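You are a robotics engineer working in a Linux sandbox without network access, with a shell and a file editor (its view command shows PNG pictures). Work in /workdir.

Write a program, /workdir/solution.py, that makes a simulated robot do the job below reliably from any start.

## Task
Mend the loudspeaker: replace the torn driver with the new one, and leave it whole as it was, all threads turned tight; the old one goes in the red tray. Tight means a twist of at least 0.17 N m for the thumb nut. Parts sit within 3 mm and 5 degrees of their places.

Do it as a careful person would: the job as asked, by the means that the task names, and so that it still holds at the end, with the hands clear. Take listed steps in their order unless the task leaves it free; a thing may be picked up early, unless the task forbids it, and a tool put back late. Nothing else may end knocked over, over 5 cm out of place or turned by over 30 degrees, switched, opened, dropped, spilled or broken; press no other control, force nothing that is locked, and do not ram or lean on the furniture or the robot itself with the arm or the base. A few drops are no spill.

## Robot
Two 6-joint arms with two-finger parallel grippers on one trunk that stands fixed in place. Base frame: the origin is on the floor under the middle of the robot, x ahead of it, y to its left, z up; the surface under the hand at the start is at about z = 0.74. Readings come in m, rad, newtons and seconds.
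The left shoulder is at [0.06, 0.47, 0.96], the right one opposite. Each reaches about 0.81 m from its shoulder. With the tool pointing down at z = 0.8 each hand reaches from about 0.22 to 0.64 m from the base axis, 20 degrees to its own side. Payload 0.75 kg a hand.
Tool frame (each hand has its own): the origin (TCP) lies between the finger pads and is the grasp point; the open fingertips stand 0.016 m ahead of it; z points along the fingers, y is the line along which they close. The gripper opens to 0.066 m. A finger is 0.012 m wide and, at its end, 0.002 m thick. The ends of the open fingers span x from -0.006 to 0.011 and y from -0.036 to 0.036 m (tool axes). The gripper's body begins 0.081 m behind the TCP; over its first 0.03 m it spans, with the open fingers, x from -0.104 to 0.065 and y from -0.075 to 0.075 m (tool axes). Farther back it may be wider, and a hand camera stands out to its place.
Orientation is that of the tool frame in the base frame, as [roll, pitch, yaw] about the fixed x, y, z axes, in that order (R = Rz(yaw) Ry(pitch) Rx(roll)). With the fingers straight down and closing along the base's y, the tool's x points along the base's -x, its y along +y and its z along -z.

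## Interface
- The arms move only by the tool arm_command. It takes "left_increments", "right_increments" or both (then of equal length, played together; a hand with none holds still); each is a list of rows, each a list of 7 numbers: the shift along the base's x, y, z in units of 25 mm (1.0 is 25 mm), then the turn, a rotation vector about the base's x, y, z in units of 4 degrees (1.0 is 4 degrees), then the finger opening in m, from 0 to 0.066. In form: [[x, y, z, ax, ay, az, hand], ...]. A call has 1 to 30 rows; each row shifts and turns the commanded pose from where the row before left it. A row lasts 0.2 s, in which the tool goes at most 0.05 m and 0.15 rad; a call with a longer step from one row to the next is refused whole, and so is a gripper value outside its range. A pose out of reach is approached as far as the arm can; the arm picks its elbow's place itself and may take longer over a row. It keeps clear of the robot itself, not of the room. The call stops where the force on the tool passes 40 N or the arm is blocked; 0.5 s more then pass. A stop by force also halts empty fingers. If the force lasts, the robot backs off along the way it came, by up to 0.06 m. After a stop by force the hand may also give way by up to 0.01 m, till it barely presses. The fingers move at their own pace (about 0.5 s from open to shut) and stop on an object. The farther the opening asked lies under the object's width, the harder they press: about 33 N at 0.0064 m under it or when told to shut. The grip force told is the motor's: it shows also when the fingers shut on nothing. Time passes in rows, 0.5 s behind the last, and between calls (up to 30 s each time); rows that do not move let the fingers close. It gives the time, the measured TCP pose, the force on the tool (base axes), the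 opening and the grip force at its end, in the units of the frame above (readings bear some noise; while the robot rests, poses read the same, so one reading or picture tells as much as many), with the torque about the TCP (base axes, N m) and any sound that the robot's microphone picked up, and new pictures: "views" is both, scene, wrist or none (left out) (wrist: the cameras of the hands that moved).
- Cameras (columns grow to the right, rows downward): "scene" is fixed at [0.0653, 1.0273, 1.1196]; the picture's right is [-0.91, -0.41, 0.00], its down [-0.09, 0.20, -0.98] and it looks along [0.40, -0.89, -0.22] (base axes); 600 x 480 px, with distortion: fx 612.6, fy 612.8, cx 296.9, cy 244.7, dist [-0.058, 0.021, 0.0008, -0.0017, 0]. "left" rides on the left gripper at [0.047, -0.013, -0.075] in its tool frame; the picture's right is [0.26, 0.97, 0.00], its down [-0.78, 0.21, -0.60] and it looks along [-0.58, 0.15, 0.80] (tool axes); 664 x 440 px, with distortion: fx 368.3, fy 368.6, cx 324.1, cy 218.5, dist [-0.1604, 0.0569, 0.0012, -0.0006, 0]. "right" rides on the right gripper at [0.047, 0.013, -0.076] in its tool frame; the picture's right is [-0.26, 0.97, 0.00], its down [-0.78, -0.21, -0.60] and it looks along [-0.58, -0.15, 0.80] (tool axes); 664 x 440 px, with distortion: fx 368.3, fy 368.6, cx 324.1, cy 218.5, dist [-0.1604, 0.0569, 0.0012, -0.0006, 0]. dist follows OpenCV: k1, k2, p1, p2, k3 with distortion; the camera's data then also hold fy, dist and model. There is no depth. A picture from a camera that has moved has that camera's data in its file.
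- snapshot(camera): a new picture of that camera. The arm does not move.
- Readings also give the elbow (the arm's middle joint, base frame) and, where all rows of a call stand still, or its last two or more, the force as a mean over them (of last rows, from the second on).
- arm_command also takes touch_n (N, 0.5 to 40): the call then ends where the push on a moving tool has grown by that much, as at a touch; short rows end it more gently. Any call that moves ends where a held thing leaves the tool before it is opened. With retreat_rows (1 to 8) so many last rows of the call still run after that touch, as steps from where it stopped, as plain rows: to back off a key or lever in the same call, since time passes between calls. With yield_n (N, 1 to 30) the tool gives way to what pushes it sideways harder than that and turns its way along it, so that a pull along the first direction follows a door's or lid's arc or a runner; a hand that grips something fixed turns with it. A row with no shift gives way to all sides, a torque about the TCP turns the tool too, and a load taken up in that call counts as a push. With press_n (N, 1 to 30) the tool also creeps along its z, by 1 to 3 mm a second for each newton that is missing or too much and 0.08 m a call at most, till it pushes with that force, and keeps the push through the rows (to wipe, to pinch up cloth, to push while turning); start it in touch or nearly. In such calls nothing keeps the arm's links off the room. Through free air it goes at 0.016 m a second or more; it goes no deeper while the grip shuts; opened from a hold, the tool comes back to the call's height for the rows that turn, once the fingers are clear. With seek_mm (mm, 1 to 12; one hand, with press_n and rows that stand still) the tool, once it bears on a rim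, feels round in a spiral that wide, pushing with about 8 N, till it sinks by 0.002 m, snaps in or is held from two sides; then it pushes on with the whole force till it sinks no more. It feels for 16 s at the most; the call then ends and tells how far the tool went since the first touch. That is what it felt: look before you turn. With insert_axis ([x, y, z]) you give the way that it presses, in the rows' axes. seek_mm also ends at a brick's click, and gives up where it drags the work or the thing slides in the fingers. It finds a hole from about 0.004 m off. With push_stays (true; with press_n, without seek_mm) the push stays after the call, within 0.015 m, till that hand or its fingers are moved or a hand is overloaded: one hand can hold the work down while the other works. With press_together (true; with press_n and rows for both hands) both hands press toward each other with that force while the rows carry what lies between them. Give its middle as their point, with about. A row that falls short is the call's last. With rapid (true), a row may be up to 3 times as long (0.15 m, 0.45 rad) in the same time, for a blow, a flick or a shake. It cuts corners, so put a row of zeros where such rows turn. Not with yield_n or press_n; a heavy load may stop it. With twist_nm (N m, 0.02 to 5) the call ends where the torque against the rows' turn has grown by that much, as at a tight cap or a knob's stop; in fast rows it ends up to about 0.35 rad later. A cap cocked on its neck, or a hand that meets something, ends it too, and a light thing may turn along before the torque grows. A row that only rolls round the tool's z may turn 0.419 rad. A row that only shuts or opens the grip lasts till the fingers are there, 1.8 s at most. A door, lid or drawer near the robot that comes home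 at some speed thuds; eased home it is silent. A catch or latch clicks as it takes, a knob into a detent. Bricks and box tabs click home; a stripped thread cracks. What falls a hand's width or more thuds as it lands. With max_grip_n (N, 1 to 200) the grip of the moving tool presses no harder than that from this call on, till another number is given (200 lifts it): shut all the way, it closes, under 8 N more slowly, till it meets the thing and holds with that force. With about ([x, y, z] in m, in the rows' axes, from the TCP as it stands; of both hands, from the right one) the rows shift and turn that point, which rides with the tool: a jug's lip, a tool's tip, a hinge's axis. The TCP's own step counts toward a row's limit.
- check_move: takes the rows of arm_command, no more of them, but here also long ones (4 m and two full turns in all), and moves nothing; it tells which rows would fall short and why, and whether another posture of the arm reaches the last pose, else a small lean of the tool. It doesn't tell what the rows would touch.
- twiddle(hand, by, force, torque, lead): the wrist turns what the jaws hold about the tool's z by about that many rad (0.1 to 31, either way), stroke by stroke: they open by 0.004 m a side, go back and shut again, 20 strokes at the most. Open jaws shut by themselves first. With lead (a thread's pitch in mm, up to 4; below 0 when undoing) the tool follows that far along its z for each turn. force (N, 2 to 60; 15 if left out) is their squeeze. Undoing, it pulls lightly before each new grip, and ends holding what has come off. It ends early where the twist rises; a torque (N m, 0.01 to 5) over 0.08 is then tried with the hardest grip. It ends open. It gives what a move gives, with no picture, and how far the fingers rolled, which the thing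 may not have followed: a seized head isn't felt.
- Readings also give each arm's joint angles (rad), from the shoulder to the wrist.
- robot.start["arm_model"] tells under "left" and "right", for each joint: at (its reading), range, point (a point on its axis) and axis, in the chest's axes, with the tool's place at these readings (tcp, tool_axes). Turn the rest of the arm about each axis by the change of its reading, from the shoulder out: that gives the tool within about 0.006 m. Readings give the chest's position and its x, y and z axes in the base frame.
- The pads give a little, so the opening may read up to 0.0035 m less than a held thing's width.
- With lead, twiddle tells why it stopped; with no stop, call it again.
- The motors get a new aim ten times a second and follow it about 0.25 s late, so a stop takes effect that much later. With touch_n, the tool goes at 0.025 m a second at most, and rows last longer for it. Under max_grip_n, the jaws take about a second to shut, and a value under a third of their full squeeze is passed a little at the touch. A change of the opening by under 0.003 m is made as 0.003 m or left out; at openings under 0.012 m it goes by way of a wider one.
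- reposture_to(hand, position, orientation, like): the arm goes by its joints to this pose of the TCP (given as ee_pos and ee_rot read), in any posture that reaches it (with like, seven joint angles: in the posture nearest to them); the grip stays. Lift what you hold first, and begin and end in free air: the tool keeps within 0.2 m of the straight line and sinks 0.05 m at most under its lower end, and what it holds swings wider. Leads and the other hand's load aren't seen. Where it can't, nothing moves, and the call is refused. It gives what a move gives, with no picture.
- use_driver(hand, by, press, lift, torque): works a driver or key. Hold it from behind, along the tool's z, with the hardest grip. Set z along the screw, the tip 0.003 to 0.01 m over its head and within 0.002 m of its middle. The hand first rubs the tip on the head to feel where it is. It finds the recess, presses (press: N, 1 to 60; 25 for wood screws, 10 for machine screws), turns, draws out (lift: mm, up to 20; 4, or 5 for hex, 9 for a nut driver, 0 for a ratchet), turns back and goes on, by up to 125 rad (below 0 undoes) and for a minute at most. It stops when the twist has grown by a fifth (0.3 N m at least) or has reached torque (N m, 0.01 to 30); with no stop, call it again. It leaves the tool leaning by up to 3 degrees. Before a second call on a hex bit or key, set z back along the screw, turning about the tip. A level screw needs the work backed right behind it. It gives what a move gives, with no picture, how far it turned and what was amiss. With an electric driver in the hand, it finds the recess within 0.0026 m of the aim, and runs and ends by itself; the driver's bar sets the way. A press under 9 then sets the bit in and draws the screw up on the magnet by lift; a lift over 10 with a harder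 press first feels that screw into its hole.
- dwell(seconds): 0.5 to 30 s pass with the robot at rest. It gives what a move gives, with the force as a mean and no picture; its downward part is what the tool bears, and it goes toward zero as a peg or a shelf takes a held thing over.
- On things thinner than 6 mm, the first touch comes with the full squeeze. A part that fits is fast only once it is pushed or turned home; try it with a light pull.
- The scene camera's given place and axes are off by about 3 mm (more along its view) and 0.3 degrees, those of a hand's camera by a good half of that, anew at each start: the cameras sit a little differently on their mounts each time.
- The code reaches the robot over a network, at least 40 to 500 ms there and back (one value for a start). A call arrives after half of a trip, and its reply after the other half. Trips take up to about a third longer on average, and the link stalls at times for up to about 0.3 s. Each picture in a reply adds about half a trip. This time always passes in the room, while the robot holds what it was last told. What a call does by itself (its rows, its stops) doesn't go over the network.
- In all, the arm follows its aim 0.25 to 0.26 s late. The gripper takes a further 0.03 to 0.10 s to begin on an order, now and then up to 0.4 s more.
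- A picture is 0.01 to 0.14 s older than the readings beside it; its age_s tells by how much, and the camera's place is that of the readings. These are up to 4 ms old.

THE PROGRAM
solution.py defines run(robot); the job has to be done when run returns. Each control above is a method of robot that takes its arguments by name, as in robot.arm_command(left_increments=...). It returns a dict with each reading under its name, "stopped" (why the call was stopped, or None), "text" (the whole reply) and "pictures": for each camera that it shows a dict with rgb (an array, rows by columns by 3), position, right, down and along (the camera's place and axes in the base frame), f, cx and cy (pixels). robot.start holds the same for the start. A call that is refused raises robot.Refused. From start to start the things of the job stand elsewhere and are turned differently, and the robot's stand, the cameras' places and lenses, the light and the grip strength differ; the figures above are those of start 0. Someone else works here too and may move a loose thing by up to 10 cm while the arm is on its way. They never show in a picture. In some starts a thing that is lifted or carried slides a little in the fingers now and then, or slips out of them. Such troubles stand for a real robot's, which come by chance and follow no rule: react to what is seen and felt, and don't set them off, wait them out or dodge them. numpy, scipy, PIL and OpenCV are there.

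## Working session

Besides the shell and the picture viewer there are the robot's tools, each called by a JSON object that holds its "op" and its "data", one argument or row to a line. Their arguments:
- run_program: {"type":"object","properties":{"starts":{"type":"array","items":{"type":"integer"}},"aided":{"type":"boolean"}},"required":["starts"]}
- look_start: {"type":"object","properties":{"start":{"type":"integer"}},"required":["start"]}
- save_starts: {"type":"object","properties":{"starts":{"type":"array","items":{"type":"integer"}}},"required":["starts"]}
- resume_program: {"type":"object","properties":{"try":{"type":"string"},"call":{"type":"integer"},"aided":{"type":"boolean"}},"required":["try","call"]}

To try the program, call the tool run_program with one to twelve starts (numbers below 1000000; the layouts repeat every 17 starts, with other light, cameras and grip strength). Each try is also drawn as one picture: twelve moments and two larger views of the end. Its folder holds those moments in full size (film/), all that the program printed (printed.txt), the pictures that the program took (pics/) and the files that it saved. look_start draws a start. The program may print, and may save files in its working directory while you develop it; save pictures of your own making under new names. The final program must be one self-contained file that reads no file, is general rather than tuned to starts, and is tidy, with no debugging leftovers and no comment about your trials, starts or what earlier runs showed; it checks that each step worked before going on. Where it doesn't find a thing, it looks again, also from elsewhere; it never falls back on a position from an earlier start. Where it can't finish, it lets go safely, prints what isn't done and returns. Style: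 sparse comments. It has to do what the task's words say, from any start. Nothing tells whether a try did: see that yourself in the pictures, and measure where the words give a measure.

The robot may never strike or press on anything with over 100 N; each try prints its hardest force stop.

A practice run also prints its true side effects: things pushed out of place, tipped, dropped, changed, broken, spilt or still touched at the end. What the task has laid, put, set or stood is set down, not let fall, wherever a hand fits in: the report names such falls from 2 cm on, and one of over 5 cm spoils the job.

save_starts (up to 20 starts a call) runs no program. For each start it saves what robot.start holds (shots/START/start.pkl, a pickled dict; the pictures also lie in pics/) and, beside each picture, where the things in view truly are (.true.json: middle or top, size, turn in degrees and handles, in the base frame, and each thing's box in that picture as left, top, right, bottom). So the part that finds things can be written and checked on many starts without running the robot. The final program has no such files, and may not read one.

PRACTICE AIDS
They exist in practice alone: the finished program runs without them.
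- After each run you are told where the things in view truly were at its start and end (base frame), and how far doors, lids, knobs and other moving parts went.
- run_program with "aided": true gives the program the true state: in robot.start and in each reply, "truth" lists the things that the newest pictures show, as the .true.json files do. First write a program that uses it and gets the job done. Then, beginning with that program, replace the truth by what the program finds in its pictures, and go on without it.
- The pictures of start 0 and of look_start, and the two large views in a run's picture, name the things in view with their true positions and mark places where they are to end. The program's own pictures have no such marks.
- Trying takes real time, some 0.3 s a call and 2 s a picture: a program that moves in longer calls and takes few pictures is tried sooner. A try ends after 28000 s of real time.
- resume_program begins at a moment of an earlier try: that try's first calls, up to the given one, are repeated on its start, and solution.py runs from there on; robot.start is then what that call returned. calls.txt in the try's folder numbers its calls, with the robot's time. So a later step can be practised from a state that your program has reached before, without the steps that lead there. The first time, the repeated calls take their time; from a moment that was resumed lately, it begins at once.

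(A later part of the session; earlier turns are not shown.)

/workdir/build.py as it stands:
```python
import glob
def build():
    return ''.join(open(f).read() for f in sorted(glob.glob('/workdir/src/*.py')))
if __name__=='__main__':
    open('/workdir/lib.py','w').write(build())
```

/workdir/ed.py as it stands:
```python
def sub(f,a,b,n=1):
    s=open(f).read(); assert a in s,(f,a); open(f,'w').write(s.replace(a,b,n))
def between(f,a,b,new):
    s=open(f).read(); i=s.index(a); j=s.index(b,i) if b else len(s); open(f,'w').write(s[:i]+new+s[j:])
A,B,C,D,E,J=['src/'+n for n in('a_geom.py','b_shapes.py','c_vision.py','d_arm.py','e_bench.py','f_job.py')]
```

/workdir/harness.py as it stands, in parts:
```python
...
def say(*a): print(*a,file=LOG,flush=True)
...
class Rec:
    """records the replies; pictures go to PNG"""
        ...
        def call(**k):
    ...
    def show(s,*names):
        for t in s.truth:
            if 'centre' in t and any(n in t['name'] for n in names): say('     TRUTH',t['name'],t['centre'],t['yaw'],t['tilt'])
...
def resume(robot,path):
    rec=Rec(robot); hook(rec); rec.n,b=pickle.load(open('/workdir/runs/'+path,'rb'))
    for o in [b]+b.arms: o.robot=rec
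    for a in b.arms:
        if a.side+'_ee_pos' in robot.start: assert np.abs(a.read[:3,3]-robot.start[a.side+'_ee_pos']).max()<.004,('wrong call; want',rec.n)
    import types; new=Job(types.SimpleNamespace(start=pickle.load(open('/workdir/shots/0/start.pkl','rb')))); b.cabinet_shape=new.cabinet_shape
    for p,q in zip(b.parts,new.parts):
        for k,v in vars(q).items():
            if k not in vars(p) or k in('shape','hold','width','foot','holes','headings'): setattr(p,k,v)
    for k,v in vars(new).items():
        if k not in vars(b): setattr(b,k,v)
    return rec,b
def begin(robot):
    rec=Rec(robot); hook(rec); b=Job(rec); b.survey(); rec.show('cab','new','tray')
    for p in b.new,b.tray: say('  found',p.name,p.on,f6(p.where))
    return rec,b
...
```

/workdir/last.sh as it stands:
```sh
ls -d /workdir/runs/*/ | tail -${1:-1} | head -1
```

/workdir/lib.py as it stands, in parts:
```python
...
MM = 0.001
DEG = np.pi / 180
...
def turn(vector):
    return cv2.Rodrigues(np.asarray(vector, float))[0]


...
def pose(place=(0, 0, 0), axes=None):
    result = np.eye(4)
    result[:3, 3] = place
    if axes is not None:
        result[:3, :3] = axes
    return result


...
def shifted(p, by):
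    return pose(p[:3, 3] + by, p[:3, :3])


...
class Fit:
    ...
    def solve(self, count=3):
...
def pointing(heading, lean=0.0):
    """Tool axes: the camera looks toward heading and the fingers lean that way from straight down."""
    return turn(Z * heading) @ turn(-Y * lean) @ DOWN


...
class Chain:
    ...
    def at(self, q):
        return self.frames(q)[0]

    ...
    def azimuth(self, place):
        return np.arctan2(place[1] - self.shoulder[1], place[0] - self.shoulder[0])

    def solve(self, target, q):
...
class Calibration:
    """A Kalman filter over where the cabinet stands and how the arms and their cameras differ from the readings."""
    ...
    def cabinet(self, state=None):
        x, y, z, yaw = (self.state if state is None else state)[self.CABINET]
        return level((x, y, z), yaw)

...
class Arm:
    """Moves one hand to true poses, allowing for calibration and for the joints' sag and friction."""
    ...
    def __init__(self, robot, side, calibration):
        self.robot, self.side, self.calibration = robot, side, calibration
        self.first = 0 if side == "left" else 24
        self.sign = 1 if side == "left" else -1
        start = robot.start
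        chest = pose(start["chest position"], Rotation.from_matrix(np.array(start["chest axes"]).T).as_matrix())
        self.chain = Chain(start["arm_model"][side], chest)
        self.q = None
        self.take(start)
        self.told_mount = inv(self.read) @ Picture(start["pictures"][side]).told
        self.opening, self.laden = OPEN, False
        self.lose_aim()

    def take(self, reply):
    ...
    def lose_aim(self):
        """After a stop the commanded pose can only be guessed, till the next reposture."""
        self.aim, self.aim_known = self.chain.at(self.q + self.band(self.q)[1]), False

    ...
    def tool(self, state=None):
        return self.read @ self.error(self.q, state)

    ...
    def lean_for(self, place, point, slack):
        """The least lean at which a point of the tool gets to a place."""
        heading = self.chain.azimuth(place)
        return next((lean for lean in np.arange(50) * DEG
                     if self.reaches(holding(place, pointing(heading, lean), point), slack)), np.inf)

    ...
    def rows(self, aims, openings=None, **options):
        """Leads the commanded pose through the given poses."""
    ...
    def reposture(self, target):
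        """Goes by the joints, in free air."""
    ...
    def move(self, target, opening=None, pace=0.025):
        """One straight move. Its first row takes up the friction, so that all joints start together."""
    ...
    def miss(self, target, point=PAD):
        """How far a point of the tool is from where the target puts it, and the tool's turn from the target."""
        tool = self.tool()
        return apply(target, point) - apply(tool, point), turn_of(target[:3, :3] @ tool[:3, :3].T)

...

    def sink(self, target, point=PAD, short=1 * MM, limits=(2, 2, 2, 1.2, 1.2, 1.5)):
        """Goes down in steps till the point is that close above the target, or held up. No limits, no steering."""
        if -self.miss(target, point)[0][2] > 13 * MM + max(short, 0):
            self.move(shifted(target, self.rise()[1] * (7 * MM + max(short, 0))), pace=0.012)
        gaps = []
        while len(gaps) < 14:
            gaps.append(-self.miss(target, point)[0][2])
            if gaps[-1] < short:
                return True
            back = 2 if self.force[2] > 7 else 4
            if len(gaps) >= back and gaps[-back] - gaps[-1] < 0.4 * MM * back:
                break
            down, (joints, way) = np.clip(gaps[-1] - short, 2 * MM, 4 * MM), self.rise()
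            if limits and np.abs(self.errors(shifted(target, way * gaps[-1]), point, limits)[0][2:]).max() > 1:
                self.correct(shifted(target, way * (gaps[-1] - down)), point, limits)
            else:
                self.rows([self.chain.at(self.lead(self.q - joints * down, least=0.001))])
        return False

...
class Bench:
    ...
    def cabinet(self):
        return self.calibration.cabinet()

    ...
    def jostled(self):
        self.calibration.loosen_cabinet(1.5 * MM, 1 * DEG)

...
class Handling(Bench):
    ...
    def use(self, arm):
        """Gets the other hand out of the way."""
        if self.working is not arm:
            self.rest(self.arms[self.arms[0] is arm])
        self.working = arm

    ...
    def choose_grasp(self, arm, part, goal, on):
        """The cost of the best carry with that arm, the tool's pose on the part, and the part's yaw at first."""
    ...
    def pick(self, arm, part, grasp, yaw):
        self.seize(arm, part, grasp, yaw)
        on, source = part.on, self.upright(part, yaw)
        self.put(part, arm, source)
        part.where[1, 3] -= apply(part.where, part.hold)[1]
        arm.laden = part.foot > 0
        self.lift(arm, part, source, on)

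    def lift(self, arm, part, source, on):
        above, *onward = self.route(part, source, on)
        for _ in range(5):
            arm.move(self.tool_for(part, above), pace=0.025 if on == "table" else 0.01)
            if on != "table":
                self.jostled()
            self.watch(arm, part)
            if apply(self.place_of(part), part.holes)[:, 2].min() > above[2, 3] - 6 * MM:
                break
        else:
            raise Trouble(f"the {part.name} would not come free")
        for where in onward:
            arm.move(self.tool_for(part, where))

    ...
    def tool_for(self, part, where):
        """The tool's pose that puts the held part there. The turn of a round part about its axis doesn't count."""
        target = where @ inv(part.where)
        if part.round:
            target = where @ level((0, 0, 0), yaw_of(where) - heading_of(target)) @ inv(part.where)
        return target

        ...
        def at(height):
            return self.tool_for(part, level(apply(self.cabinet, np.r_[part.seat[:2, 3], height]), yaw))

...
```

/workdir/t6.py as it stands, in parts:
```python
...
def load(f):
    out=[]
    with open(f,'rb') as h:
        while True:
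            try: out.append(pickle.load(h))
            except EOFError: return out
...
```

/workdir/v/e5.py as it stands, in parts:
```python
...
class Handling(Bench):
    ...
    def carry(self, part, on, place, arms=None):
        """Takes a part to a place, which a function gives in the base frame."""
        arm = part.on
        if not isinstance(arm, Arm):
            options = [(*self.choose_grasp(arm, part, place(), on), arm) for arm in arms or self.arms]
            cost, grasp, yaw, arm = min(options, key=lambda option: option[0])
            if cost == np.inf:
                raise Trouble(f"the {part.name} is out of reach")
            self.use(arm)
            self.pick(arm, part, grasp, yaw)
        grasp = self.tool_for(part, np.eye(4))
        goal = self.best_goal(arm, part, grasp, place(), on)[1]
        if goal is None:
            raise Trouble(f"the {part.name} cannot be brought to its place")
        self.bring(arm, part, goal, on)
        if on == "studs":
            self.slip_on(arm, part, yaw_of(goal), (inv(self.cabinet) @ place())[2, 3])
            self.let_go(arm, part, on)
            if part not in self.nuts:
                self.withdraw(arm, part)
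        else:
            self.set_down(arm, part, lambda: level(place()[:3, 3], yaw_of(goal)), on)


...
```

```bash
cd /workdir; grep -v seek runs/026_start0/log.txt | sed 's/arm_ //' | cut -c1-200 | awk '/g3[0-9]/{g=1} g' | head -12;  grep -v seek runs/027_start1/log.txt | sed 's/arm_ //' | cut -c1-200 | head -50
```

```text
  #154 t294 l n2 d[0. 0. 0.] r0  -> [410.1  -1.8 865.5] F[ 1.6 -2.2 -0. ] T[-0.11, -0.08, -0.01] w20.3 g33
  #155 t296 l n8 d[-0.7  0.5 69.4] r1  -> [410.1  -1.7 923.2] F[ 1.8 -2.6 -6.8] T[-0.08, -0.01, 0.02] w20.3 g34
      miss [ 0.3 -0.1  0.5] [-0.   0.1 -0.1] dq [   0.  -38. -124.    0.  161.    1.] lag [  2. -50. -28.   1.   8.   5.] slack 32
  look #156 l 2.0s cab 0.70/87 jump [ 0.04 -0.04 -0.05 |   0.02   0.11  -0.18] rn:0.74/77 td:0.67/771 
      held torn driver [-3.81  8.77 -48.93 |   3.40  -0.01  14.07] in cab [-0.22 -0.20 -0.34 |  -0.22   0.61  58.22]
  #157 t298 l n5 d[-38.9   2.6  41.9] r1  -> [374.3  -3.  972.4] F[ 3.7 -5.7 -4.4] T[-0.07, 0.01, 0.0] w20.3 g33
      miss [ 0.4  1.1 -1. ] [-0.1  0.   0.1] dq [-56. -99.  14. -10.  91. -68.] lag [  0. -51.  -8.  -3.   1.  -2.] slack 33
  #158 t301 l n11 d[ 28.1 305.  -15.6] r30  -> [400.  304.6 974.7] F[ 4.7 -2.  -3.4] T[0.02, 0.02, 0.02] w20.3 g33
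      miss [ 1.2 -1.9 -4.4] [-0.1  0.6 -0. ] dq [ 529. -687. 1030.   -2. -352.    5.] lag [ -2. -26. -11.  -1.  -4.  -3.] slack 204
  look #159 l 1.6s cab 0.42/41 jump [-0.00 -0.00 -0.00 |   0.00   0.00   0.00] td:0.70/719 rt:0.14/141 
      held torn driver [-3.77  9.25 -46.47 |   4.60   0.03  20.93] in cab [-0.05 -0.15 27.39 |  -9.40 306.04 103.94]
  #161 t304 l n6 d[   2.2   -2.4 -147.8] r3  -> [401.7 301.7 836.5] F[ 0.2  0.2 -2.2] T[0.01, 0.06, 0.0] w20.3 g33
resume /workdir/runs/024_start1/ck_4.pkl
===== 5 discard torn driver
--- grasp torn driver left cost 32 lean 32 rel -30 heading -29 gap 11.7 slack 47 0.1s
  #137 t272 repo r n1 d[0 0 0] r0  -> [ 269.  -395.9 1022.1] F[2.1 0.7 1. ] T[-0.01, 0.07, 0.02] w26.8 g0
  #138 t276 l n19 d[ 193.2 -438.2  -94.3] r32  -> [458.3 -41.8 919.4] F[-3.8  5.  -0.3] T[-0.03, -0.04, -0.03] w35.7 g0
      miss [ 0.1 -0.1  1. ] [-0.1  0.2 -0.1] dq [ -668.  1247. -1237.  -307.  -488.  -575.] lag [ -1.  -3. -24.   3.   6.   3.] slack 38
  look #139 l 1.5s cab 0.76/304 jump [-0.39 -0.01 -0.13 |  -0.89  -1.83   0.00] td:0.72/622 nd:0.78/107
    sink from [ -0.2  -1.8 -57.8]
  #140 t279 l n7 d[  0.1   1.4 -56.1] r1  -> [458.3 -42.7 868.2] F[ 0.3 -0.4  1.5] T[0.04, 0.07, 0.0] w31.9 g0
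      miss [0.8 0.5 2.2] [ 0.2 -0.2 -0.1] dq [   0.   52.   75.  -20. -120.  -46.] lag [-1. -6. -4. -6. -4. -2.] slack 46
  #141 t280 l n1 d[-0.3  0.5 -4.4] r0  -> [458.6 -41.3 863.4] F[-0.8  0.4  1.1] T[-0.04, -0.01, -0.01] w31.9 g0
  #142 t281 l n1 d[ 1.  -2.5 -1.2] r1  -> [457.5 -42.3 859.1] F[-2.3  2.6  1. ] T[0.07, 0.05, 0.03] w31.9 g0
      corr [-0.1 -0.3 -0.1  1.1 -0.5 -2. ] > [ 0.2 -0.5  0.1  1.1  1.1  2.4] cmd [ -0.   4.   0.  -0. -17.  -0.] got [-0.  7. -0.  7. -5.  4.] lag [ -0.  -5. -13.  -4.  -6.   0.]
    sink True [ 1.6 -0.2  2.8]
  #143 t282 l n1 d[ 2.7 -2.  25.9] r2  -> [459.2 -42.5 861.4] F[ 0.  -1.4 -1.7] T[-0.08, -0.04, -0.01] w31.9 g0
      corr [ 0.2 -0.5  0.1  1.1  1.1  2.8] > [ 0.2 -0.2  0.2 -0.1 -0.1  0.6] cmd [ -0. -39.   0.  -8.  -0.  -9.] got [ 2. -2. -3.  2. -2.  5.] lag [ -3. -43. -10. -14.  -4. -14.]
  #144 t283 l n2 d[0. 0. 0.] r0  -> [459.6 -42.2 862. ] F[ 3.  -4.3 -0.3] T[0.24, 0.1, 0.07] w20.3 g32
  #145 t285 l n8 d[-4.3 -0.8 68.6] r2  -> [455.6 -42.3 886.8] F[ 10.9 -15.1 -11.2] T[-0.07, -0.09, -0.05] w20.3 g33
      miss [ 3.3  1.6 33.7] [ 0.  -2.7  0.4] dq [ -1.  -6. -89.  44. 134.  65.] lag [  -3. -101.  -29.   -4.   12.   -3.] slack 38
  look #146 l 2.1s cab 0.68/179 jump [-0.17 -0.13 -0.66 |  -1.91   0.66   0.58] rn:0.78/51 td:0.57/864 nd:0.75/95 
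      held torn driver [-8.33 31.24 -29.08 |   4.11  -0.00  13.44] in cab [ 2.17  1.95 -0.17 |  -1.04   0.88  24.56]
  #147 t288 l n6 d[ 0.7  1.3 15.9] r2  -> [455.9 -41.6 889.1] F[ 12.6 -17.  -12.8] T[-0.05, -0.03, -0.07] w20.3 g32
      miss [ 3.4  0.5 31.3] [-0.2 -3.   0.4] dq [ -2.   0.  -9. -10.  14.  -8.] lag [  -4. -123.  -25.  -10.    6.  -15.] slack 37
  look #148 l 1.8s cab 0.65/183 jump [-0.12 -0.00  0.28 |  -0.05   0.57   0.37] rn:0.78/48 td:0.58/863 nd:0.76/91 
      held torn driver [-8.32 31.25 -29.02 |   4.11  -0.02  13.42] in cab [ 2.65  1.71 -0.09 |  -0.52   1.08  26.72]
  #149 t290 l n6 d[-0.1  1.  -7. ] r0  -> [456.1 -42.1 890.3] F[ 11.3 -14.2 -10.9] T[-0.08, -0.05, -0.14] w20.3 g33
      miss [ 2.9  0.6 30.3] [-0.3 -2.7  0.2] dq [ -2.  -3.   4.  -7.  -6. -10.] lag [  -2. -120.   -7.  -10.   -4.  -18.] slack 37
  look #150 l 1.7s cab 0.67/172 jump [ 0.07 -0.05  0.03 |   0.58  -0.30  -0.41] rn:0.78/47 td:0.57/862 nd:0.74/95 
      held torn driver [-8.29 31.26 -28.97 |   4.05  -0.01  13.48] in cab [ 2.25  1.43  0.08 |  -0.85   0.79  28.50]
  #151 t293 l n6 d[1.  0.9 1.3] r0  -> [456.3 -42.  890.2] F[ 11.8 -15.6 -11.6] T[-0.12, -0.06, -0.12] w20.3 g33
      miss [ 2.8  0.5 30. ] [-0.1 -2.4  0.1] dq [ 0. -2.  5. -1. -5. -6.] lag [  -1. -120.  -11.  -12.    1.  -18.] slack 38
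  look #152 l 1.8s cab 0.67/172 jump [ 0.02 -0.00  0.05 |  -0.11  -0.05  -0.07] rn:0.77/44 td:0.58/862 nd:0.74/93 
      held torn driver [-8.27 31.26 -28.94 |   4.04  -0.01  13.49] in cab [ 1.96  1.42  0.20 |  -0.56   0.87  28.48]
  #153 t296 l n6 d[ 1.3 -0.6  6.4] r1  -> [456.3 -41.9 893. ] F[ 10.  -15.1  -9.6] T[-0.09, 0.01, -0.07] w20.3 g33
      miss [ 2.8  0.3 27. ] [-0.4 -2.4 -0. ] dq [-2. -2. -5. -8.  8. -4.] lag [   1. -120.  -22.   -6.    2.  -13.] slack 37
  look #154 l 1.8s cab 0.67/163 jump [ 0.00 -0.03  0.05 |   0.42   0.23   0.08] rn:0.78/40 td:0.57/868 nd:0.76/95 
      held torn driver [-8.15 31.25 -28.76 |   4.00  -0.01  13.52] in cab [ 2.05  1.13  0.08 |  -0.81   0.77  31.35]
PRINT Trying again, as the torn driver would not come free
  #155 t298 l n5 d[ -2.6   3.2 -10.9] r1  -> [456.2 -41.8 888.7] F[ 16.7 -23.9  -6.7] T[-0.07, 0.0, -0.05] w20.3 g33
      miss [-0.   0.2 31.5] [-0.1 -2.1 -0.2] dq [  0.   0.  15.  -1. -18.  -9.] lag [   2. -124.    0.   -1.    6.   -6.] slack 39
  look #156 l 1.8s cab 0.66/176 jump [ 0.01  0.02  0.05 |   0.02  -0.16   0.12] rn:0.75/44 td:0.57/865 nd:0.75/78 
      held torn driver [-7.99 31.28 -28.48 |   3.98  -0.02  13.53] in cab [ 1.62  1.17 -0.12 |  -1.01   0.83  26.90]
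  #157 t301 l n6 d[-2.   2.2 -3.2] r1  -> [456.1 -39.8 889.2] F[ 16.8 -23.6 -10.6] T[-0.24, -0.05, 0.02] w20.3 g33
      miss [ 1.6 -1.  31. ] [ 0.2 -2.2 -0.5] dq [  1.  -4.   5.   0.   5. -10.] lag [  -1. -119.   -1.   -3.   15.    6.] slack 39
  look #158 l 2.1s cab 0.67/176 jump [-0.06 -0.00  0.73 |  -0.33   1.86   0.17] rn:0.76/48 td:0.57/864 nd:0.75/63 
      held torn driver [-8.02 31.24 -28.62 |   3.99  -0.02  13.53] in cab [ 1.67  1.41 -0.06 |  -0.73   1.01  27.27]
  #159 t303 l n6 d[-1.9  0.   1.9] r1  -> [454.5 -37.8 889.6] F[ 16.  -22.6 -10.2] T[-0.02, -0.03, 0.17] w20.3 g33
      miss [ 4.4 -1.1 30.8] [ 0.2 -3.  -0.6] dq [ 1. -2. -3.  7. 18.  8.] lag [  -4. -121.    0.   -6.    5.   13.] slack 39
  look #160 l 1.8s cab 0.66/179 jump [ 0.05 -0.03  0.21 |  -1.21   2.45  -0.04] rn:0.76/49 td:0.57/862 nd:0.77/73 
      held torn driver [-7.90 31.02 -28.83 |   3.94  -0.02  13.56] in cab [ 2.04  1.83 -0.10 |  -0.99   0.89  27.70]
```

```bash
cd /workdir; python3 - <<'EOF'
from ed import *
sub(D,'    def sink(self, target','''    def slide(self, target, point, short):
        """Goes straight up or down a stud in steps, bearing to the side on which its drag does not lock the arm."""
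        out, aside = turn(Z * self.chain.azimuth(target[:3, 3])) @ X, 0.0
        for _ in range(7):
            left = self.miss(target, point)[0][2]
            if abs(left) < short:
                break
            step = shifted(target, Z * (np.clip(left, -16 * MM, 16 * MM) - left) + out * np.sign(left) * MM)
            self.move(shifted(step, out * aside), pace=0.008)
            aside = np.clip(aside + 0.7 * self.miss(step, point)[0] @ out, -5 * MM, 5 * MM)

    def sink(self, target''')
sub(J,'''            arm.move(self.tool_for(part, above), pace=0.025 if on == "table" else 0.01)
            if on != "table":
                self.jostled()
''','''            if on == "studs":
                arm.slide(self.tool_for(part, above), part.where[:3, 3], 4 * MM)
                self.jostled()
            else:
                arm.move(self.tool_for(part, above), pace=0.02)
''')
EOF
python3 build.py; grep "CHECKPOINT 4" runs/024_start{5,9}/log.txt | cut -c1-80
```

```text
runs/024_start5/log.txt:=== CHECKPOINT 4 at call 144, wall 433 {'reposture_to': 
runs/024_start9/log.txt:=== CHECKPOINT 4 at call 142, wall 449 {'reposture_to': 
```

{"op": "resume_program", "data": {
  "try": "024_start1",
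  "call": 135,
  "aided": true
}}

```text
start 1: the program ran to its end; ended at 328 s after 41 calls; force stops 0; side effects: mo torn is still touched; picture: runs/028_start1/film.png
truly, at the start (base frame, m): new driver middle [0.432, -0.281, 0.774], turned -102.0 degrees; spacer sleeve middle [0.46, 0.017, 0.865], turned -90.0 degrees; spacer sleeve middle [0.46, -0.117, 0.865], turned -90.0 degrees; speaker guard middle [0.46, -0.05, 0.885], turned -90.0 degrees; thumb nut middle [0.46, 0.017, 0.888], turned -90.0 degrees; thumb nut middle [0.46, -0.117, 0.888], turned -90.0 degrees; torn driver middle [0.46, -0.05, 0.836], turned -90.0 degrees; red tray top [0.409, 0.248, 0.745], turned -99.0 degrees; loudspeaker cabinet middle [0.46, -0.05, 0.816], turned -90.0 degrees; red tray middle [0.409, 0.248, 0.754], turned -99.0 degrees
truly, at the end (base frame, m): new driver middle [0.432, -0.281, 0.774], turned -102.0 degrees; spacer sleeve middle [0.389, -0.022, 0.861], turned -105.0 degrees; spacer sleeve middle [0.391, -0.079, 0.861], turned -90.0 degrees; speaker guard middle [0.424, -0.517, 0.749], turned -105.0 degrees; thumb nut middle [0.408, 0.016, 0.857], turned 135.0 degrees; thumb nut middle [0.407, -0.119, 0.857], turned 134.0 degrees; torn driver middle [0.444, -0.038, 0.873], turned -92.0 degrees; red tray top [0.409, 0.248, 0.745], turned -99.0 degrees; loudspeaker cabinet middle [0.46, -0.05, 0.816], turned -90.0 degrees; red tray middle [0.409, 0.248, 0.754], turned -99.0 degrees; fittings tray middle [0.425, -0.15, 0.578], turned -90.0 degrees; valve tray middle [0.425, 0.145, 0.579], turned -90.0 degrees
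Trying again, as the left arm fell short: stopped in row 5 (left hand): the arm was blocked; the commanded pose is now the measured one
Trying again, as the left arm fell short: stopped in row 6 (left hand): the arm was blocked; the commanded pose is now the measured one
Trying again, as the left arm fell short: stopped in row 6 (left hand): the arm was blocked; the commanded pose is now the measured one
TROUBLE in 5 discard torn driver the left arm fell short: stopped in row 6 (left hand): the arm was blocked; the commanded pose is now the measured one
```

```bash
cd /workdir; grep -v seek $(sh last.sh)log.txt | sed 's/arm_ //' | cut -c1-200 | awk '/g3[0-9]/{g=1} g' | head -40
```

```text
  #145 t283 l n2 d[0. 0. 0.] r0  -> [458.9 -42.2 863. ] F[-1.7  2.2  2.7] T[-0.23, 0.18, -0.11] w20.3 g33
  #146 t285 l n5 d[ 2.3 -5.5 53.3] r3  -> [457.7 -41.9 870.7] F[ 2.3 -3.5 -7.9] T[-0.04, -0.05, -0.08] w20.3 g33
      miss [2.2 0.4 8.3] [ 0.1 -0.9 -0.1] dq [ -0.  -3. -26.  15.  42.  17.] lag [  2. -64. -24.   1.   1.   5.] slack 44
  #147 t287 l n5 d[ 1.2 -1.4 15.8] r1  -> [459.2 -43.1 881.3] F[ 1.7 -4.2 -7.5] T[-0.08, 0.0, 0.01] w20.3 g33
      miss [ 1.9 -0.3  5.4] [ 0.1 -0.8 -0.2] dq [  1.  -3. -30.   7.  31.  12.] lag [  2. -71. -22.   0.  -5.   5.] slack 41
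  #148 t288 l n5 d[-0.9  0.1 15.2] r0  -> [459.2 -44.2 888.4] F[  7.  -11.   -6.7] T[0.14, 0.09, 0.07] w20.3 g33
      miss [1.5 0.2 9. ] [ 0.2 -0.9 -0.1] dq [  0.  -2. -21.  11.  23.  14.] lag [  1. -85. -20.  -3.  -1.   4.] slack 39
  #149 t290 l n4 d[-0.6  0.8 15.8] r1  -> [458.6 -42.9 890. ] F[  6.8 -10.5  -9.4] T[-0.09, -0.03, 0.01] w20.3 g33
      miss [ 2.8 -0.3 14.4] [ 0.1 -1.5 -0. ] dq [ 0. -2. -5.  2. 15.  8.] lag [  -1. -104.  -26.   -8.    1.    1.] slack 38
  #150 t291 l n5 d[ 0.6 -1.3  8.9] r1  -> [458.9 -44.2 896.5] F[ 4.7 -7.7 -9. ] T[-0.09, 0.0, -0.07] w20.3 g34
      miss [2.4 0.1 9.3] [-0.4 -1.2 -0.1] dq [ -3.  -2. -17.  -8.  16.  -1.] lag [   1. -107.  -25.   -2.   -6.    3.] slack 36
  #151 t293 l n5 d[-0.5  0.9  5.9] r1  -> [459.1 -44.5 901.8] F[  8.4 -11.2  -9. ] T[0.16, 0.07, -0.02] w20.3 g33
      miss [ 2.1  0.  10.8] [ 0.  -1.3 -0.1] dq [  2.  -1. -17.  13.  18.  11.] lag [   2. -111.  -20.   -0.   -8.    1.] slack 35
  #152 t295 l n5 d[-0.1  0.8  4.2] r0  -> [458.9 -44.5 904.3] F[  9.  -12.8  -7.9] T[0.1, 0.02, 0.01] w20.3 g33
      miss [ 2.   0.2 13.5] [ 0.  -1.4 -0. ] dq [ 0. -3. -3.  2.  5.  4.] lag [   2. -112.  -23.   -3.   -3.    1.] slack 34
  look #153 l 1.9s cab 0.65/131 jump [-0.23 -0.01  0.09 |  -0.03  -0.03   0.29] rn:0.83/11 td:0.61/896 nd:0.76/147 
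      held torn driver [-8.11 31.29 -29.19 |   4.46   0.02  14.40] in cab [ 1.23  0.89 -0.23 |   0.85  -1.20  41.29]
  #154 t297 l n4 d[-2.6  2.8 -6.9] r1  -> [457.8 -42.7 899.9] F[ 12.9 -18.   -7.2] T[0.06, 0.06, 0.06] w20.3 g33
      miss [ 2.1 -0.3 20.4] [ 0.1 -1.9 -0.3] dq [ -0.  -0.  13.  -3.  -4. -11.] lag [   0. -119.   -5.   -6.   -8.    0.] slack 36
  #155 t298 l n5 d[ 1.9 -2.9  2.7] r1  -> [458.8 -44.4 902.3] F[  6.6 -10.5  -9.7] T[-0.03, -0.01, 0.03] w20.3 g33
      miss [ 1.6  0.1 13.6] [-0.  -1.3 -0. ] dq [-0. -1. -3. -2. -7.  3.] lag [  -0. -114.  -12.   -7.  -12.   -0.] slack 35
  #156 t300 l n5 d[0.  0.9 4.5] r0  -> [459.  -44.5 906.9] F[ 10.  -15.1  -7.4] T[0.12, 0.09, -0.03] w20.3 g33
      miss [ 1.5 -0.1 11.3] [-0.2 -1.3  0.1] dq [ -0.  -2. -11.   0.  13.   6.] lag [   0. -113.  -15.   -8.   -6.   -4.] slack 34
  #157 t302 l n4 d[-0.  -0.6  2.4] r0  -> [459.5 -45.5 908.6] F[  9.5 -14.5  -8.4] T[-0.03, 0.01, -0.01] w20.3 g33
      miss [ 0.3  0.2 12.8] [ 0.  -0.9  0. ] dq [ 0. -1. -1.  2. -4. -2.] lag [   0. -113.  -17.   -6.   -2.   -3.] slack 34
  #158 t303 l n4 d[-1.8  2.6 -4.4] r1  -> [458.1 -43.  905.8] F[ 12.2 -17.3  -7.6] T[0.04, 0.03, 0.02] w20.3 g33
      miss [ 2.4 -0.4 15.5] [-0.2 -1.5 -0.1] dq [-0. -3. 11. -3.  4. -2.] lag [   0. -115.  -11.   -5.   -4.   -2.] slack 35
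  #159 t304 l n4 d[ 1.1 -2.9  5.1] r1  -> [459.5 -44.7 912.9] F[ 6.6 -9.8 -8.2] T[-0.03, 0.03, -0.01] w20.3 g33
      miss [ 1.4 -0.5  8.4] [-0.1 -1.  -0.4] dq [ -0.   0. -22.   1.  13.  -1.] lag [   1. -108.  -14.    2.  -10.    7.] slack 33
  #160 t306 l n4 d[-0.7  0.4 -4.3] r0  -> [458.2 -45.9 910.3] F[ 11.5 -17.1  -7.8] T[0.1, 0.03, 0.02] w20.3 g33
      miss [ 0.8  1.5 11.2] [ 0.3 -0.9  0.4] dq [  1.  -2.  13.  11. -17.  12.] lag [   0. -108.  -11.   -7.   -6.   -2.] slack 34
  look #161 l 1.7s cab 0.60/135 jump [-0.12  0.09 -0.21 |   0.04   0.24   0.04] td:0.61/896 nd:0.77/143 
      held torn driver [-8.10 31.31 -29.14 |   4.48   0.03  14.37] in cab [ 0.69  0.70 -0.32 |   0.01  -3.05  47.27]
  #162 t308 l n4 d[-0.3  2.5 -0.2] r1  -> [458.2 -44.1 907.2] F[ 12.1 -15.8  -7.2] T[-0.09, 0.0, -0.01] w20.3 g32
      miss [ 0.7  0.2 14.2] [ 0.  -1.1 -0.1] dq [ -1.  -1.  11.  -9.  -4. -16.] lag [   1. -116.   -6.   -7.   -5.    1.] slack 35
  #163 t310 l n4 d[ 0.9 -0.6  3.6] r0  -> [459.  -43.  910.2] F[ 10.6 -15.6  -6.7] T[0.08, 0.08, 0.04] w20.3 g33
      miss [ 1.6 -1.3 11.1] [-0.4 -1.3 -0.2] dq [ 0. -1. -9. -5. 13.  4.] lag [   1. -112.  -14.   -1.   -8.    4.] slack 35
  #164 t311 l n4 d[ 0.1 -3.   1. ] r1  -> [459.  -45.4 912.8] F[  8.8 -12.7  -7. ] T[0.01, 0.05, 0.0] w20.3 g33
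      miss [0.5 0.4 8.6] [ 0.1 -0.6 -0.1] dq [-0. -2. -2.  7. -8. -0.] lag [   1. -106.  -20.    2.   -6.    6.] slack 34
  #165 t312 l n4 d[-1.   2.7 -4.8] r1  -> [458.6 -45.1 912.3] F[ 10.5 -15.1  -5.7] T[0.01, 0.06, -0.01] w20.3 g33
```

```bash
cd /workdir; cat > solution.py <<'EOF'
import sys; sys.path.insert(0,'/workdir')
from harness import *
def run(robot):
    rec=Rec(robot); s=dict(pickle.load(open('/workdir/shots/1/start.pkl','rb')))
    import types
    arm=Arm(types.SimpleNamespace(start=s),'left',Calibration()); arm.robot=rec; arm.take(robot.start); arm.opening=0.0; arm.laden=True
    def st(tag):
        say(tag,'q',(arm.q*1000).round(),'lag',((arm.chain.solve(arm.aim,arm.q)-arm.q)*1000).round())
    say(robot.start['text']); say(s['arm_model']['left'])
    def tr(f):
        try: f()
        except Trouble as t: say(t)
    tr(lambda: arm.reposture(shifted(arm.tool(),Z*0.002))); st('repo')
    tr(lambda: arm.call('dwell',seconds=5)); st('dwell')
    for lag in (-30,-45,-55,-65,-75,-85,-95):
        tr(lambda: arm.rows([arm.chain.at(arm.q+np.array([0,lag,-20,0,0,0])*1e-3)]*4)); st(f'lag {lag}')
    tr(lambda: arm.reposture(shifted(arm.tool(),Z*0.04))); st('repo up')
    tr(lambda: arm.call('dwell',seconds=5)); st('dwell')
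    tr(lambda: arm.reposture(shifted(arm.tool(),np.array([-0.03,0.04,0.05])))); st('repo up')
    say(rec.snapshot(camera='scene')['text']); rec.show('torn','cab')
EOF
```

```text
(no output)
```

{"op": "resume_program", "data": {
  "try": "028_start1",
  "call": 161,
  "aided": true
}}

```text
start 1: the program ran to its end; ended at 331 s after 13 calls; force stops 1, the hardest at 40 N; side effects: mo torn is still touched; picture: runs/029_start1/film.png
truly, at the start (base frame, m): new driver middle [0.432, -0.281, 0.774], turned -102.0 degrees; spacer sleeve middle [0.46, 0.017, 0.865], turned -90.0 degrees; spacer sleeve middle [0.46, -0.117, 0.865], turned -90.0 degrees; speaker guard middle [0.46, -0.05, 0.885], turned -90.0 degrees; thumb nut middle [0.46, 0.017, 0.888], turned -90.0 degrees; thumb nut middle [0.46, -0.117, 0.888], turned -90.0 degrees; torn driver middle [0.46, -0.05, 0.836], turned -90.0 degrees; red tray top [0.409, 0.248, 0.745], turned -99.0 degrees; loudspeaker cabinet middle [0.46, -0.05, 0.816], turned -90.0 degrees; red tray middle [0.409, 0.248, 0.754], turned -99.0 degrees
truly, at the end (base frame, m): new driver middle [0.432, -0.281, 0.774], turned -102.0 degrees; speaker guard middle [0.424, -0.517, 0.749], turned -105.0 degrees; thumb nut middle [0.408, 0.016, 0.857], turned 135.0 degrees; thumb nut middle [0.407, -0.119, 0.857], turned 134.0 degrees; torn driver middle [0.407, -0.03, 0.885], turned -100.0 degrees; red tray top [0.409, 0.248, 0.745], turned -99.0 degrees; loudspeaker cabinet middle [0.46, -0.05, 0.816], turned -90.0 degrees; red tray middle [0.409, 0.248, 0.754], turned -99.0 degrees; fittings tray middle [0.425, -0.15, 0.578], turned -90.0 degrees; valve tray middle [0.425, 0.145, 0.579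], turned -90.0 degrees
```

```bash
cd /workdir; cat $(sh last.sh)log.txt | sed 's/arm_ //' | cut -c1-900
```

```text
taken
{'at': [1.05348, 0.26058, 0.0, 1.15733, 0.00105, 1.73992, 1.04877], 'range': [[-3.05433, 3.05433], [-1.81514, 1.22173], [0.0, 0.0], [0.03491, 3.10669], [-3.05433, 3.05433], [-1.8326, 2.19911], [-3.05433, 3.05433]], 'point': [[0.06, 0.47, -0.048], [0.06, 0.47, 0.0], [0.06, 0.47, 0.0], [0.1267, 0.3528, 0.2745], [0.2244, 0.181, 0.305], [0.2733, 0.0951, 0.3202], [0.2723, 0.0965, 0.2155]], 'axis': [[0.0, 0.0, -1.0], [0.8692, 0.4945, 0.0], [0.0, 0.0, 0.0], [0.8692, 0.4945, 0.0], [-0.4887, 0.8591, -0.1522], [0.8693, 0.4943, -0.0011], [0.009, -0.0136, 0.9999]], 'slides': [False, False, False, False, False, False, False], 'tcp': [0.2716, 0.0978, 0.1205], 'tool_axes': [[-1.0, 0.0041, 0.0083], [0.0042, 0.9999, 0.0136], [-0.0082, 0.0136, -0.9999]]}
  #1 t307 repo l n1 d[0 0 0] r0  -> [443.8 -47.7 909.6] F[12.  -9.5 -5.1] T[-0.1, -0.27, 0.02] w20.3 g33
repo q [-981.  823.  858. -185. 1024. -602.] lag [-28. -94. -13.  11.   4.  -0.]
dwell q [-1008.   815.   859.  -175.  1030.  -607.] lag [ -1. -87. -14.   1.  -2.   5.]
  #3 t314 l n4 d[  1.    0.1 -34.6] r3  -> [427.  -57.7 913.6] F[-0.4  0.9 -5.1] T[0.01, 0.07, 0.02] w20.3 g33
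lag -30 q [-1008.   814.   859.  -170.  1034.  -605.] lag [ -1. -29. -19.  -5.  -4.  -3.]
  #4 t316 l n4 d[-0.5  0.  10.1] r1  -> [426.4 -57.9 914.8] F[ 1.  -1.5 -5. ] T[0.06, 0.0, 0.01] w20.3 g33
lag -45 q [-1008.   813.   856.  -165.  1038.  -606.] lag [ -0. -44. -17.  -5.  -4.   2.]
  #5 t317 l n4 d[-0.6 -0.2  7.7] r1  -> [426.3 -58.5 917.2] F[ 2.2 -3.6 -5.3] T[-0.05, 0.05, 0.0] w20.3 g33
lag -55 q [-1007.   811.   852.  -162.  1041.  -606.] lag [ -0. -53. -16.  -3.  -3.  -0.]
  #6 t318 l n4 d[-0.2 -0.4  8.9] r1  -> [426.5 -58.5 922.5] F[ 1.7 -3.  -5.7] T[0.07, 0.04, 0.03] w20.3 g33
lag -65 q [-1007.   805.   848.  -160.  1046.  -605.] lag [ -1. -58. -16.  -1.  -5.  -1.]
  #7 t320 l n4 d[-0.1  0.5 11.8] r1  -> [426.1 -58.9 927.4] F[ 3.2 -5.1 -6.2] T[-0.03, -0.05, -0.03] w20.3 g33
lag -75 q [-1007.   801.   839.  -158.  1056.  -606.] lag [  1. -71. -11.  -2. -10.   1.]
  #8 t321 l n4 d[-0.8  0.2 11.4] r1  -> [425.8 -59.  929.2] F[ 5.9 -9.3 -5.9] T[0.08, 0.02, 0.02] w20.3 g33
lag -85 q [-1008.   798.   838.  -160.  1057.  -607.] lag [  1. -82. -19.   1.  -2.   1.]
  #9 t323 l n4 d[-0.6  0.3  8.2] r1  -> [425.9 -58.4 930.7] F[ 5.  -7.5 -7.6] T[-0.08, -0.05, -0.02] w20.3 g33
lag -95 q [-1007.   797.   836.  -157.  1063.  -604.] lag [ -1. -94. -17.  -2.  -6.  -2.]
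  #10 t324 repo l n1 d[0 0 0] r0  -> [424.  -58.9 977.4] F[ 0.  -1.3 -6.6] T[0.0, -0.05, 0.03] w20.3 g34
repo up q [-1007.   787.   699.  -137.  1199.  -576.] lag [ -1. -53. -20.  -7.  -0.  -3.]
dwell q [-1008.   785.   694.  -138.  1202.  -577.] lag [ -1. -50. -16.  -7.  -3.  -2.]
  #12 t331 repo l n1 d[0 0 0] r0  -> [406.2 -29.5 911.9] F[-0.3 -0.3 -2.8] T[0.02, 0.04, 0.01] w20.5 g33 heard: thud, thud stops so far: 1, the hardest at 40 N stopped (left hand): the force on the tool passed its limit at 40 N (the readings are from after the stop); the commanded pose is now the measured one
the left arm fell short: stopped (left hand): the force on the tool passed its limit at 40 N (the readings are from after the stop); the commanded pose is now the measured one
repo up q [-1010.   774.   902.  -152.  1182.  -587.] lag [ 2. -8. -8.  3.  3.  3.]
taken
     TRUTH torn driver [0.407, -0.031, 0.885] -100.0 1
     TRUTH loudspeaker cabinet [0.46, -0.05, 0.816] -90.0 0
```

```bash
cd /workdir; cat > solution.py <<'EOF'
import sys; sys.path.insert(0,'/workdir')
from harness import *
def run(robot):
    rec,b=begin(robot); arm=b.arms[1]; part=b.new
    b.use(arm)
    c,grasp,yaw=b.choose_grasp(arm,part,b.cabinet@part.seat,'studs')
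    b.pick(arm,part,grasp,yaw)
    az=0.75
    try:
      for reach in (0.50,0.55,0.58,0.61,0.64,0.67):
        place=np.r_[arm.chain.shoulder[:2]+reach*np.array([np.cos(az),np.sin(az)]),0.975]
        lean=arm.lean_for(place,np.zeros(3),0.04)
        arm.move(pose(place,pointing(az,lean)))
        out=[]
        for lag in (-40,-46,-52,-58,-64,-72,-85):
            q0=arm.q; a=arm.chain.solve(arm.aim,arm.q); a[1]=q0[1]+lag*1e-3
            arm.rows([arm.chain.at(a)]*3)
            out.append(f'{lag}:{(arm.q-q0)[1]*1000:.0f}/{np.hypot(*arm.force[:2]):.0f}N')
        say('RESULT reach',reach,'lean %.0f'%(lean/DEG),*out,'Fz',arm.force[2])
    except Trouble as t: say('RESULT',t)
EOF
```

```text
(no output)
```

{"op": "run_program", "data": {
  "starts": [0,1,2],
  "aided": true
}}

```text
start 0: the program ran to its end; ended at 84 s after 62 calls; force stops 0; side effects: mo driver is still touched; picture: runs/030_start0/film.png
truly, at the start (base frame, m): new driver middle [0.364, -0.266, 0.774], turned -99.0 degrees; spacer sleeve middle [0.41, 0.067, 0.865], turned -90.0 degrees; spacer sleeve middle [0.41, -0.067, 0.865], turned -90.0 degrees; speaker guard middle [0.41, 0.0, 0.885], turned -90.0 degrees; thumb nut middle [0.41, 0.067, 0.888], turned -90.0 degrees; thumb nut middle [0.41, -0.067, 0.888], turned -90.0 degrees; torn driver middle [0.41, 0.0, 0.836], turned -90.0 degrees; red tray top [0.393, 0.32, 0.745], turned -109.0 degrees; loudspeaker cabinet middle [0.41, 0.0, 0.816], turned -90.0 degrees; red tray middle [0.393, 0.32, 0.754], turned -109.0 degrees; loudspeaker leaflet middle [0.637, 0.403, 0.873], turned -90.0 degrees
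truly, at the end (base frame, m): new driver middle [0.552, -0.003, 0.991], turned -64.0 degrees; spacer sleeve middle [0.41, 0.067, 0.865], turned -90.0 degrees; spacer sleeve middle [0.41, -0.067, 0.865], turned -90.0 degrees; speaker guard middle [0.41, 0.0, 0.885], turned -90.0 degrees; thumb nut middle [0.41, 0.067, 0.888], turned -90.0 degrees; thumb nut middle [0.41, -0.067, 0.888], turned -90.0 degrees; torn driver middle [0.41, 0.0, 0.836], turned -90.0 degrees; red tray top [0.393, 0.32, 0.745], turned -109.0 degrees; loudspeaker cabinet middle [0.41, 0.0, 0.816], turned -90.0 degrees; red tray middle [0.393, 0.32, 0.754], turned -109.0 degrees; loudspeaker leaflet middle [0.637, 0.403, 0.873], turned -90.0 degrees

start 1: the program ran to its end; ended at 87 s after 61 calls; force stops 0; side effects: mo driver is still touched; picture: runs/030_start1/film.png
truly, at the start (base frame, m): new driver middle [0.432, -0.281, 0.774], turned -102.0 degrees; spacer sleeve middle [0.46, 0.017, 0.865], turned -90.0 degrees; spacer sleeve middle [0.46, -0.117, 0.865], turned -90.0 degrees; speaker guard middle [0.46, -0.05, 0.885], turned -90.0 degrees; thumb nut middle [0.46, 0.017, 0.888], turned -90.0 degrees; thumb nut middle [0.46, -0.117, 0.888], turned -90.0 degrees; torn driver middle [0.46, -0.05, 0.836], turned -90.0 degrees; red tray top [0.409, 0.248, 0.745], turned -99.0 degrees; loudspeaker cabinet middle [0.46, -0.05, 0.816], turned -90.0 degrees; red tray middle [0.409, 0.248, 0.754], turned -99.0 degrees
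truly, at the end (base frame, m): new driver middle [0.555, -0.007, 0.992], turned -65.0 degrees; spacer sleeve middle [0.46, 0.017, 0.865], turned -90.0 degrees; spacer sleeve middle [0.46, -0.117, 0.865], turned -90.0 degrees; speaker guard middle [0.46, -0.05, 0.885], turned -90.0 degrees; thumb nut middle [0.46, 0.017, 0.888], turned -90.0 degrees; thumb nut middle [0.46, -0.117, 0.888], turned -90.0 degrees; torn driver middle [0.46, -0.05, 0.836], turned -90.0 degrees; red tray top [0.409, 0.248, 0.745], turned -99.0 degrees; loudspeaker cabinet middle [0.46, -0.05, 0.816], turned -90.0 degrees; red tray middle [0.409, 0.248, 0.754], turned -99.0 degrees; loudspeaker leaflet middle [0.714, 0.333, 0.873], turned -92.0 degrees

start 2: the program ran to its end; ended at 108 s after 61 calls; force stops 0; side effects: mo driver is still touched; picture: runs/030_start2/film.png
truly, at the start (base frame, m): new driver middle [0.422, -0.264, 0.774], turned 80.0 degrees; spacer sleeve middle [0.41, 0.067, 0.865], turned -90.0 degrees; spacer sleeve middle [0.41, -0.067, 0.865], turned -90.0 degrees; speaker guard middle [0.41, 0.0, 0.885], turned -90.0 degrees; thumb nut middle [0.41, 0.067, 0.888], turned -90.0 degrees; thumb nut middle [0.41, -0.067, 0.888], turned -90.0 degrees; torn driver middle [0.41, 0.0, 0.836], turned -90.0 degrees; red tray top [0.361, 0.297, 0.745], turned -100.0 degrees; loudspeaker cabinet middle [0.41, 0.0, 0.816], turned -90.0 degrees; red tray middle [0.361, 0.297, 0.754], turned -100.0 degrees
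truly, at the end (base frame, m): new driver middle [0.549, -0.005, 0.993], turned 109.0 degrees; spacer sleeve middle [0.41, 0.067, 0.865], turned -90.0 degrees; spacer sleeve middle [0.41, -0.067, 0.865], turned -90.0 degrees; speaker guard middle [0.41, 0.0, 0.885], turned -90.0 degrees; thumb nut middle [0.41, 0.067, 0.888], turned -90.0 degrees; thumb nut middle [0.41, -0.067, 0.888], turned -90.0 degrees; torn driver middle [0.41, 0.0, 0.836], turned -90.0 degrees; red tray top [0.361, 0.297, 0.745], turned -100.0 degrees; loudspeaker cabinet middle [0.41, 0.0, 0.816], turned -90.0 degrees; red tray middle [0.361, 0.297, 0.754], turned -100.0 degrees; loudspeaker leaflet middle [0.646, 0.396, 0.873], turned -89.0 degrees
```

```bash
cd /workdir; grep RESULT runs/030_start*/log.txt
```

```text
runs/030_start0/log.txt:RESULT reach 0.5 lean 0 -40:2/1N -46:-1/2N -52:-9/5N -58:-12/4N -64:-22/5N -72:-29/4N -85:-45/4N Fz -3.94
runs/030_start0/log.txt:RESULT reach 0.55 lean 8 -40:-1/5N -46:-1/3N -52:-7/6N -58:-12/6N -64:-16/3N -72:-24/3N -85:-43/4N Fz -4.1
runs/030_start0/log.txt:RESULT reach 0.58 lean 16 -40:-0/1N -46:-0/5N -52:-3/3N -58:-14/5N -64:-18/3N -72:-18/2N -85:-43/6N Fz -2.93
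runs/030_start0/log.txt:RESULT reach 0.61 lean 24 -40:0/4N -46:0/4N -52:-5/5N -58:-19/7N -64:-14/3N -72:-27/6N -85:-38/2N Fz -5.03
runs/030_start0/log.txt:RESULT reach 0.64 lean 32 -40:-1/1N -46:0/6N -52:-1/1N -58:-9/4N -64:-17/5N -72:-27/5N -85:-40/3N Fz -5.03
runs/030_start0/log.txt:RESULT reach 0.67 lean 41 -40:-1/0N -46:-0/3N -52:-1/3N -58:-4/5N -64:-14/4N -72:-21/6N -85:-31/4N Fz -5.4
runs/030_start1/log.txt:RESULT reach 0.5 lean 0 -40:1/0N -46:-2/1N -52:-4/4N -58:-17/6N -64:-19/4N -72:-28/4N -85:-41/4N Fz -3.71
runs/030_start1/log.txt:RESULT reach 0.55 lean 8 -40:-0/3N -46:-1/1N -52:-0/4N -58:-9/6N -64:-12/4N -72:-24/4N -85:-41/6N Fz -3.44
runs/030_start1/log.txt:RESULT reach 0.58 lean 16 -40:2/3N -46:-2/6N -52:-7/7N -58:-7/2N -64:-13/3N -72:-24/5N -85:-38/5N Fz -3.81
runs/030_start1/log.txt:RESULT reach 0.61 lean 24 -40:1/2N -46:-1/1N -52:-1/1N -58:-9/4N -64:-14/5N -72:-22/4N -85:-36/5N Fz -4.3
runs/030_start1/log.txt:RESULT reach 0.64 lean 32 -40:1/4N -46:-2/1N -52:-1/6N -58:-5/3N -64:-9/4N -72:-20/5N -85:-38/6N Fz -3.69
runs/030_start1/log.txt:RESULT reach 0.67 lean 41 -40:-1/3N -46:-1/5N -52:-1/4N -58:-6/7N -64:-11/6N -72:-18/2N -85:-38/7N Fz -4.08
runs/030_start2/log.txt:RESULT reach 0.5 lean 0 -40:-1/0N -46:-2/3N -52:-9/5N -58:-13/5N -64:-13/2N -72:-20/1N -85:-45/6N Fz -2.61
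runs/030_start2/log.txt:RESULT reach 0.55 lean 8 -40:-0/1N -46:-2/5N -52:-5/5N -58:-8/5N -64:-25/7N -72:-22/2N -85:-37/3N Fz -4.61
runs/030_start2/log.txt:RESULT reach 0.58 lean 16 -40:2/0N -46:-1/2N -52:-10/6N -58:-17/5N -64:-14/4N -72:-22/3N -85:-44/6N Fz -2.98
runs/030_start2/log.txt:RESULT reach 0.61 lean 24 -40:-0/3N -46:-0/6N -52:-2/3N -58:-2/5N -64:-16/7N -72:-22/6N -85:-39/7N Fz -3.35
runs/030_start2/log.txt:RESULT reach 0.64 lean 32 -40:0/1N -46:-0/3N -52:-0/4N -58:-4/5N -64:-10/5N -72:-22/6N -85:-35/3N Fz -5.07
runs/030_start2/log.txt:RESULT reach 0.67 lean 41 -40:0/3N -46:-1/6N -52:-4/7N -58:-13/5N -64:-13/2N -72:-17/2N -85:-29/3N Fz -5.02
```

```bash
cd /workdir; cat > solution.py <<'EOF'
import sys; sys.path.insert(0,'/workdir')
from harness import *
def run(robot):
    rec=Rec(robot); s=dict(pickle.load(open('/workdir/shots/0/start.pkl','rb')))
    import types
    arm=Arm(types.SimpleNamespace(start=s),'left',Calibration()); arm.robot=rec; arm.take(robot.start); arm.opening=0.0; arm.laden=True
    arm.lose_aim(); arm.reposture(shifted(arm.tool(),Z*0.002))
    try:
     for az in (-0.75,-1.0):
      for reach in (0.50,0.58,0.64):
       for z in (1.0,0.96):
        place=np.r_[arm.chain.shoulder[:2]+reach*np.array([np.cos(az),np.sin(az)]),z]
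        lean=arm.lean_for(place,np.zeros(3),0.04)
        arm.move(pose(place,pointing(az,lean)))
        out=[]
        for lag in (-46,-52,-58,-64,-72,-85):
            q0=arm.q; a=arm.chain.solve(arm.aim,arm.q); a[1]=q0[1]+lag*1e-3
            arm.rows([arm.chain.at(a)]*3)
            out.append(f'{lag}:{(arm.q-q0)[1]*1000:.0f}/{np.hypot(*arm.force[:2]):.0f}N')
        say('RESULT az',az,'reach',reach,z,'lean %.0f'%(lean/DEG),*out,'Fz',arm.force[2],(arm.q*1000).round())
    except Trouble as t: say('RESULT',t)
EOF
```

```text
(no output)
```

{"op": "resume_program", "data": {
  "try": "026_start0",
  "call": 158,
  "aided": true
}}

```text
start 0: the program ran to its end; ended at 410 s after 85 calls; force stops 0; side effects: mo torn is still touched; picture: runs/031_start0/film.png
truly, at the start (base frame, m): new driver middle [0.364, -0.266, 0.774], turned -99.0 degrees; spacer sleeve middle [0.41, 0.067, 0.865], turned -90.0 degrees; spacer sleeve middle [0.41, -0.067, 0.865], turned -90.0 degrees; speaker guard middle [0.41, 0.0, 0.885], turned -90.0 degrees; thumb nut middle [0.41, 0.067, 0.888], turned -90.0 degrees; thumb nut middle [0.41, -0.067, 0.888], turned -90.0 degrees; torn driver middle [0.41, 0.0, 0.836], turned -90.0 degrees; red tray top [0.393, 0.32, 0.745], turned -109.0 degrees; loudspeaker cabinet middle [0.41, 0.0, 0.816], turned -90.0 degrees; red tray middle [0.393, 0.32, 0.754], turned -109.0 degrees; loudspeaker leaflet middle [0.637, 0.403, 0.873], turned -90.0 degrees
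truly, at the end (base frame, m): new driver middle [0.364, -0.266, 0.774], turned -99.0 degrees; spacer sleeve middle [0.34, 0.029, 0.861], turned -76.0 degrees; spacer sleeve middle [0.342, -0.03, 0.861], turned -75.0 degrees; speaker guard middle [0.37, -0.476, 0.749], turned -91.0 degrees; thumb nut middle [0.359, 0.068, 0.857], turned -52.0 degrees; thumb nut middle [0.357, -0.07, 0.857], turned 123.0 degrees; torn driver middle [0.408, -0.073, 0.966], turned -99.0 degrees; red tray top [0.393, 0.32, 0.745], turned -109.0 degrees; loudspeaker cabinet middle [0.41, -0.001, 0.816], turned -90.0 degrees; fittings tray middle [0.375, -0.1, 0.578], turned -90.0 degrees
```

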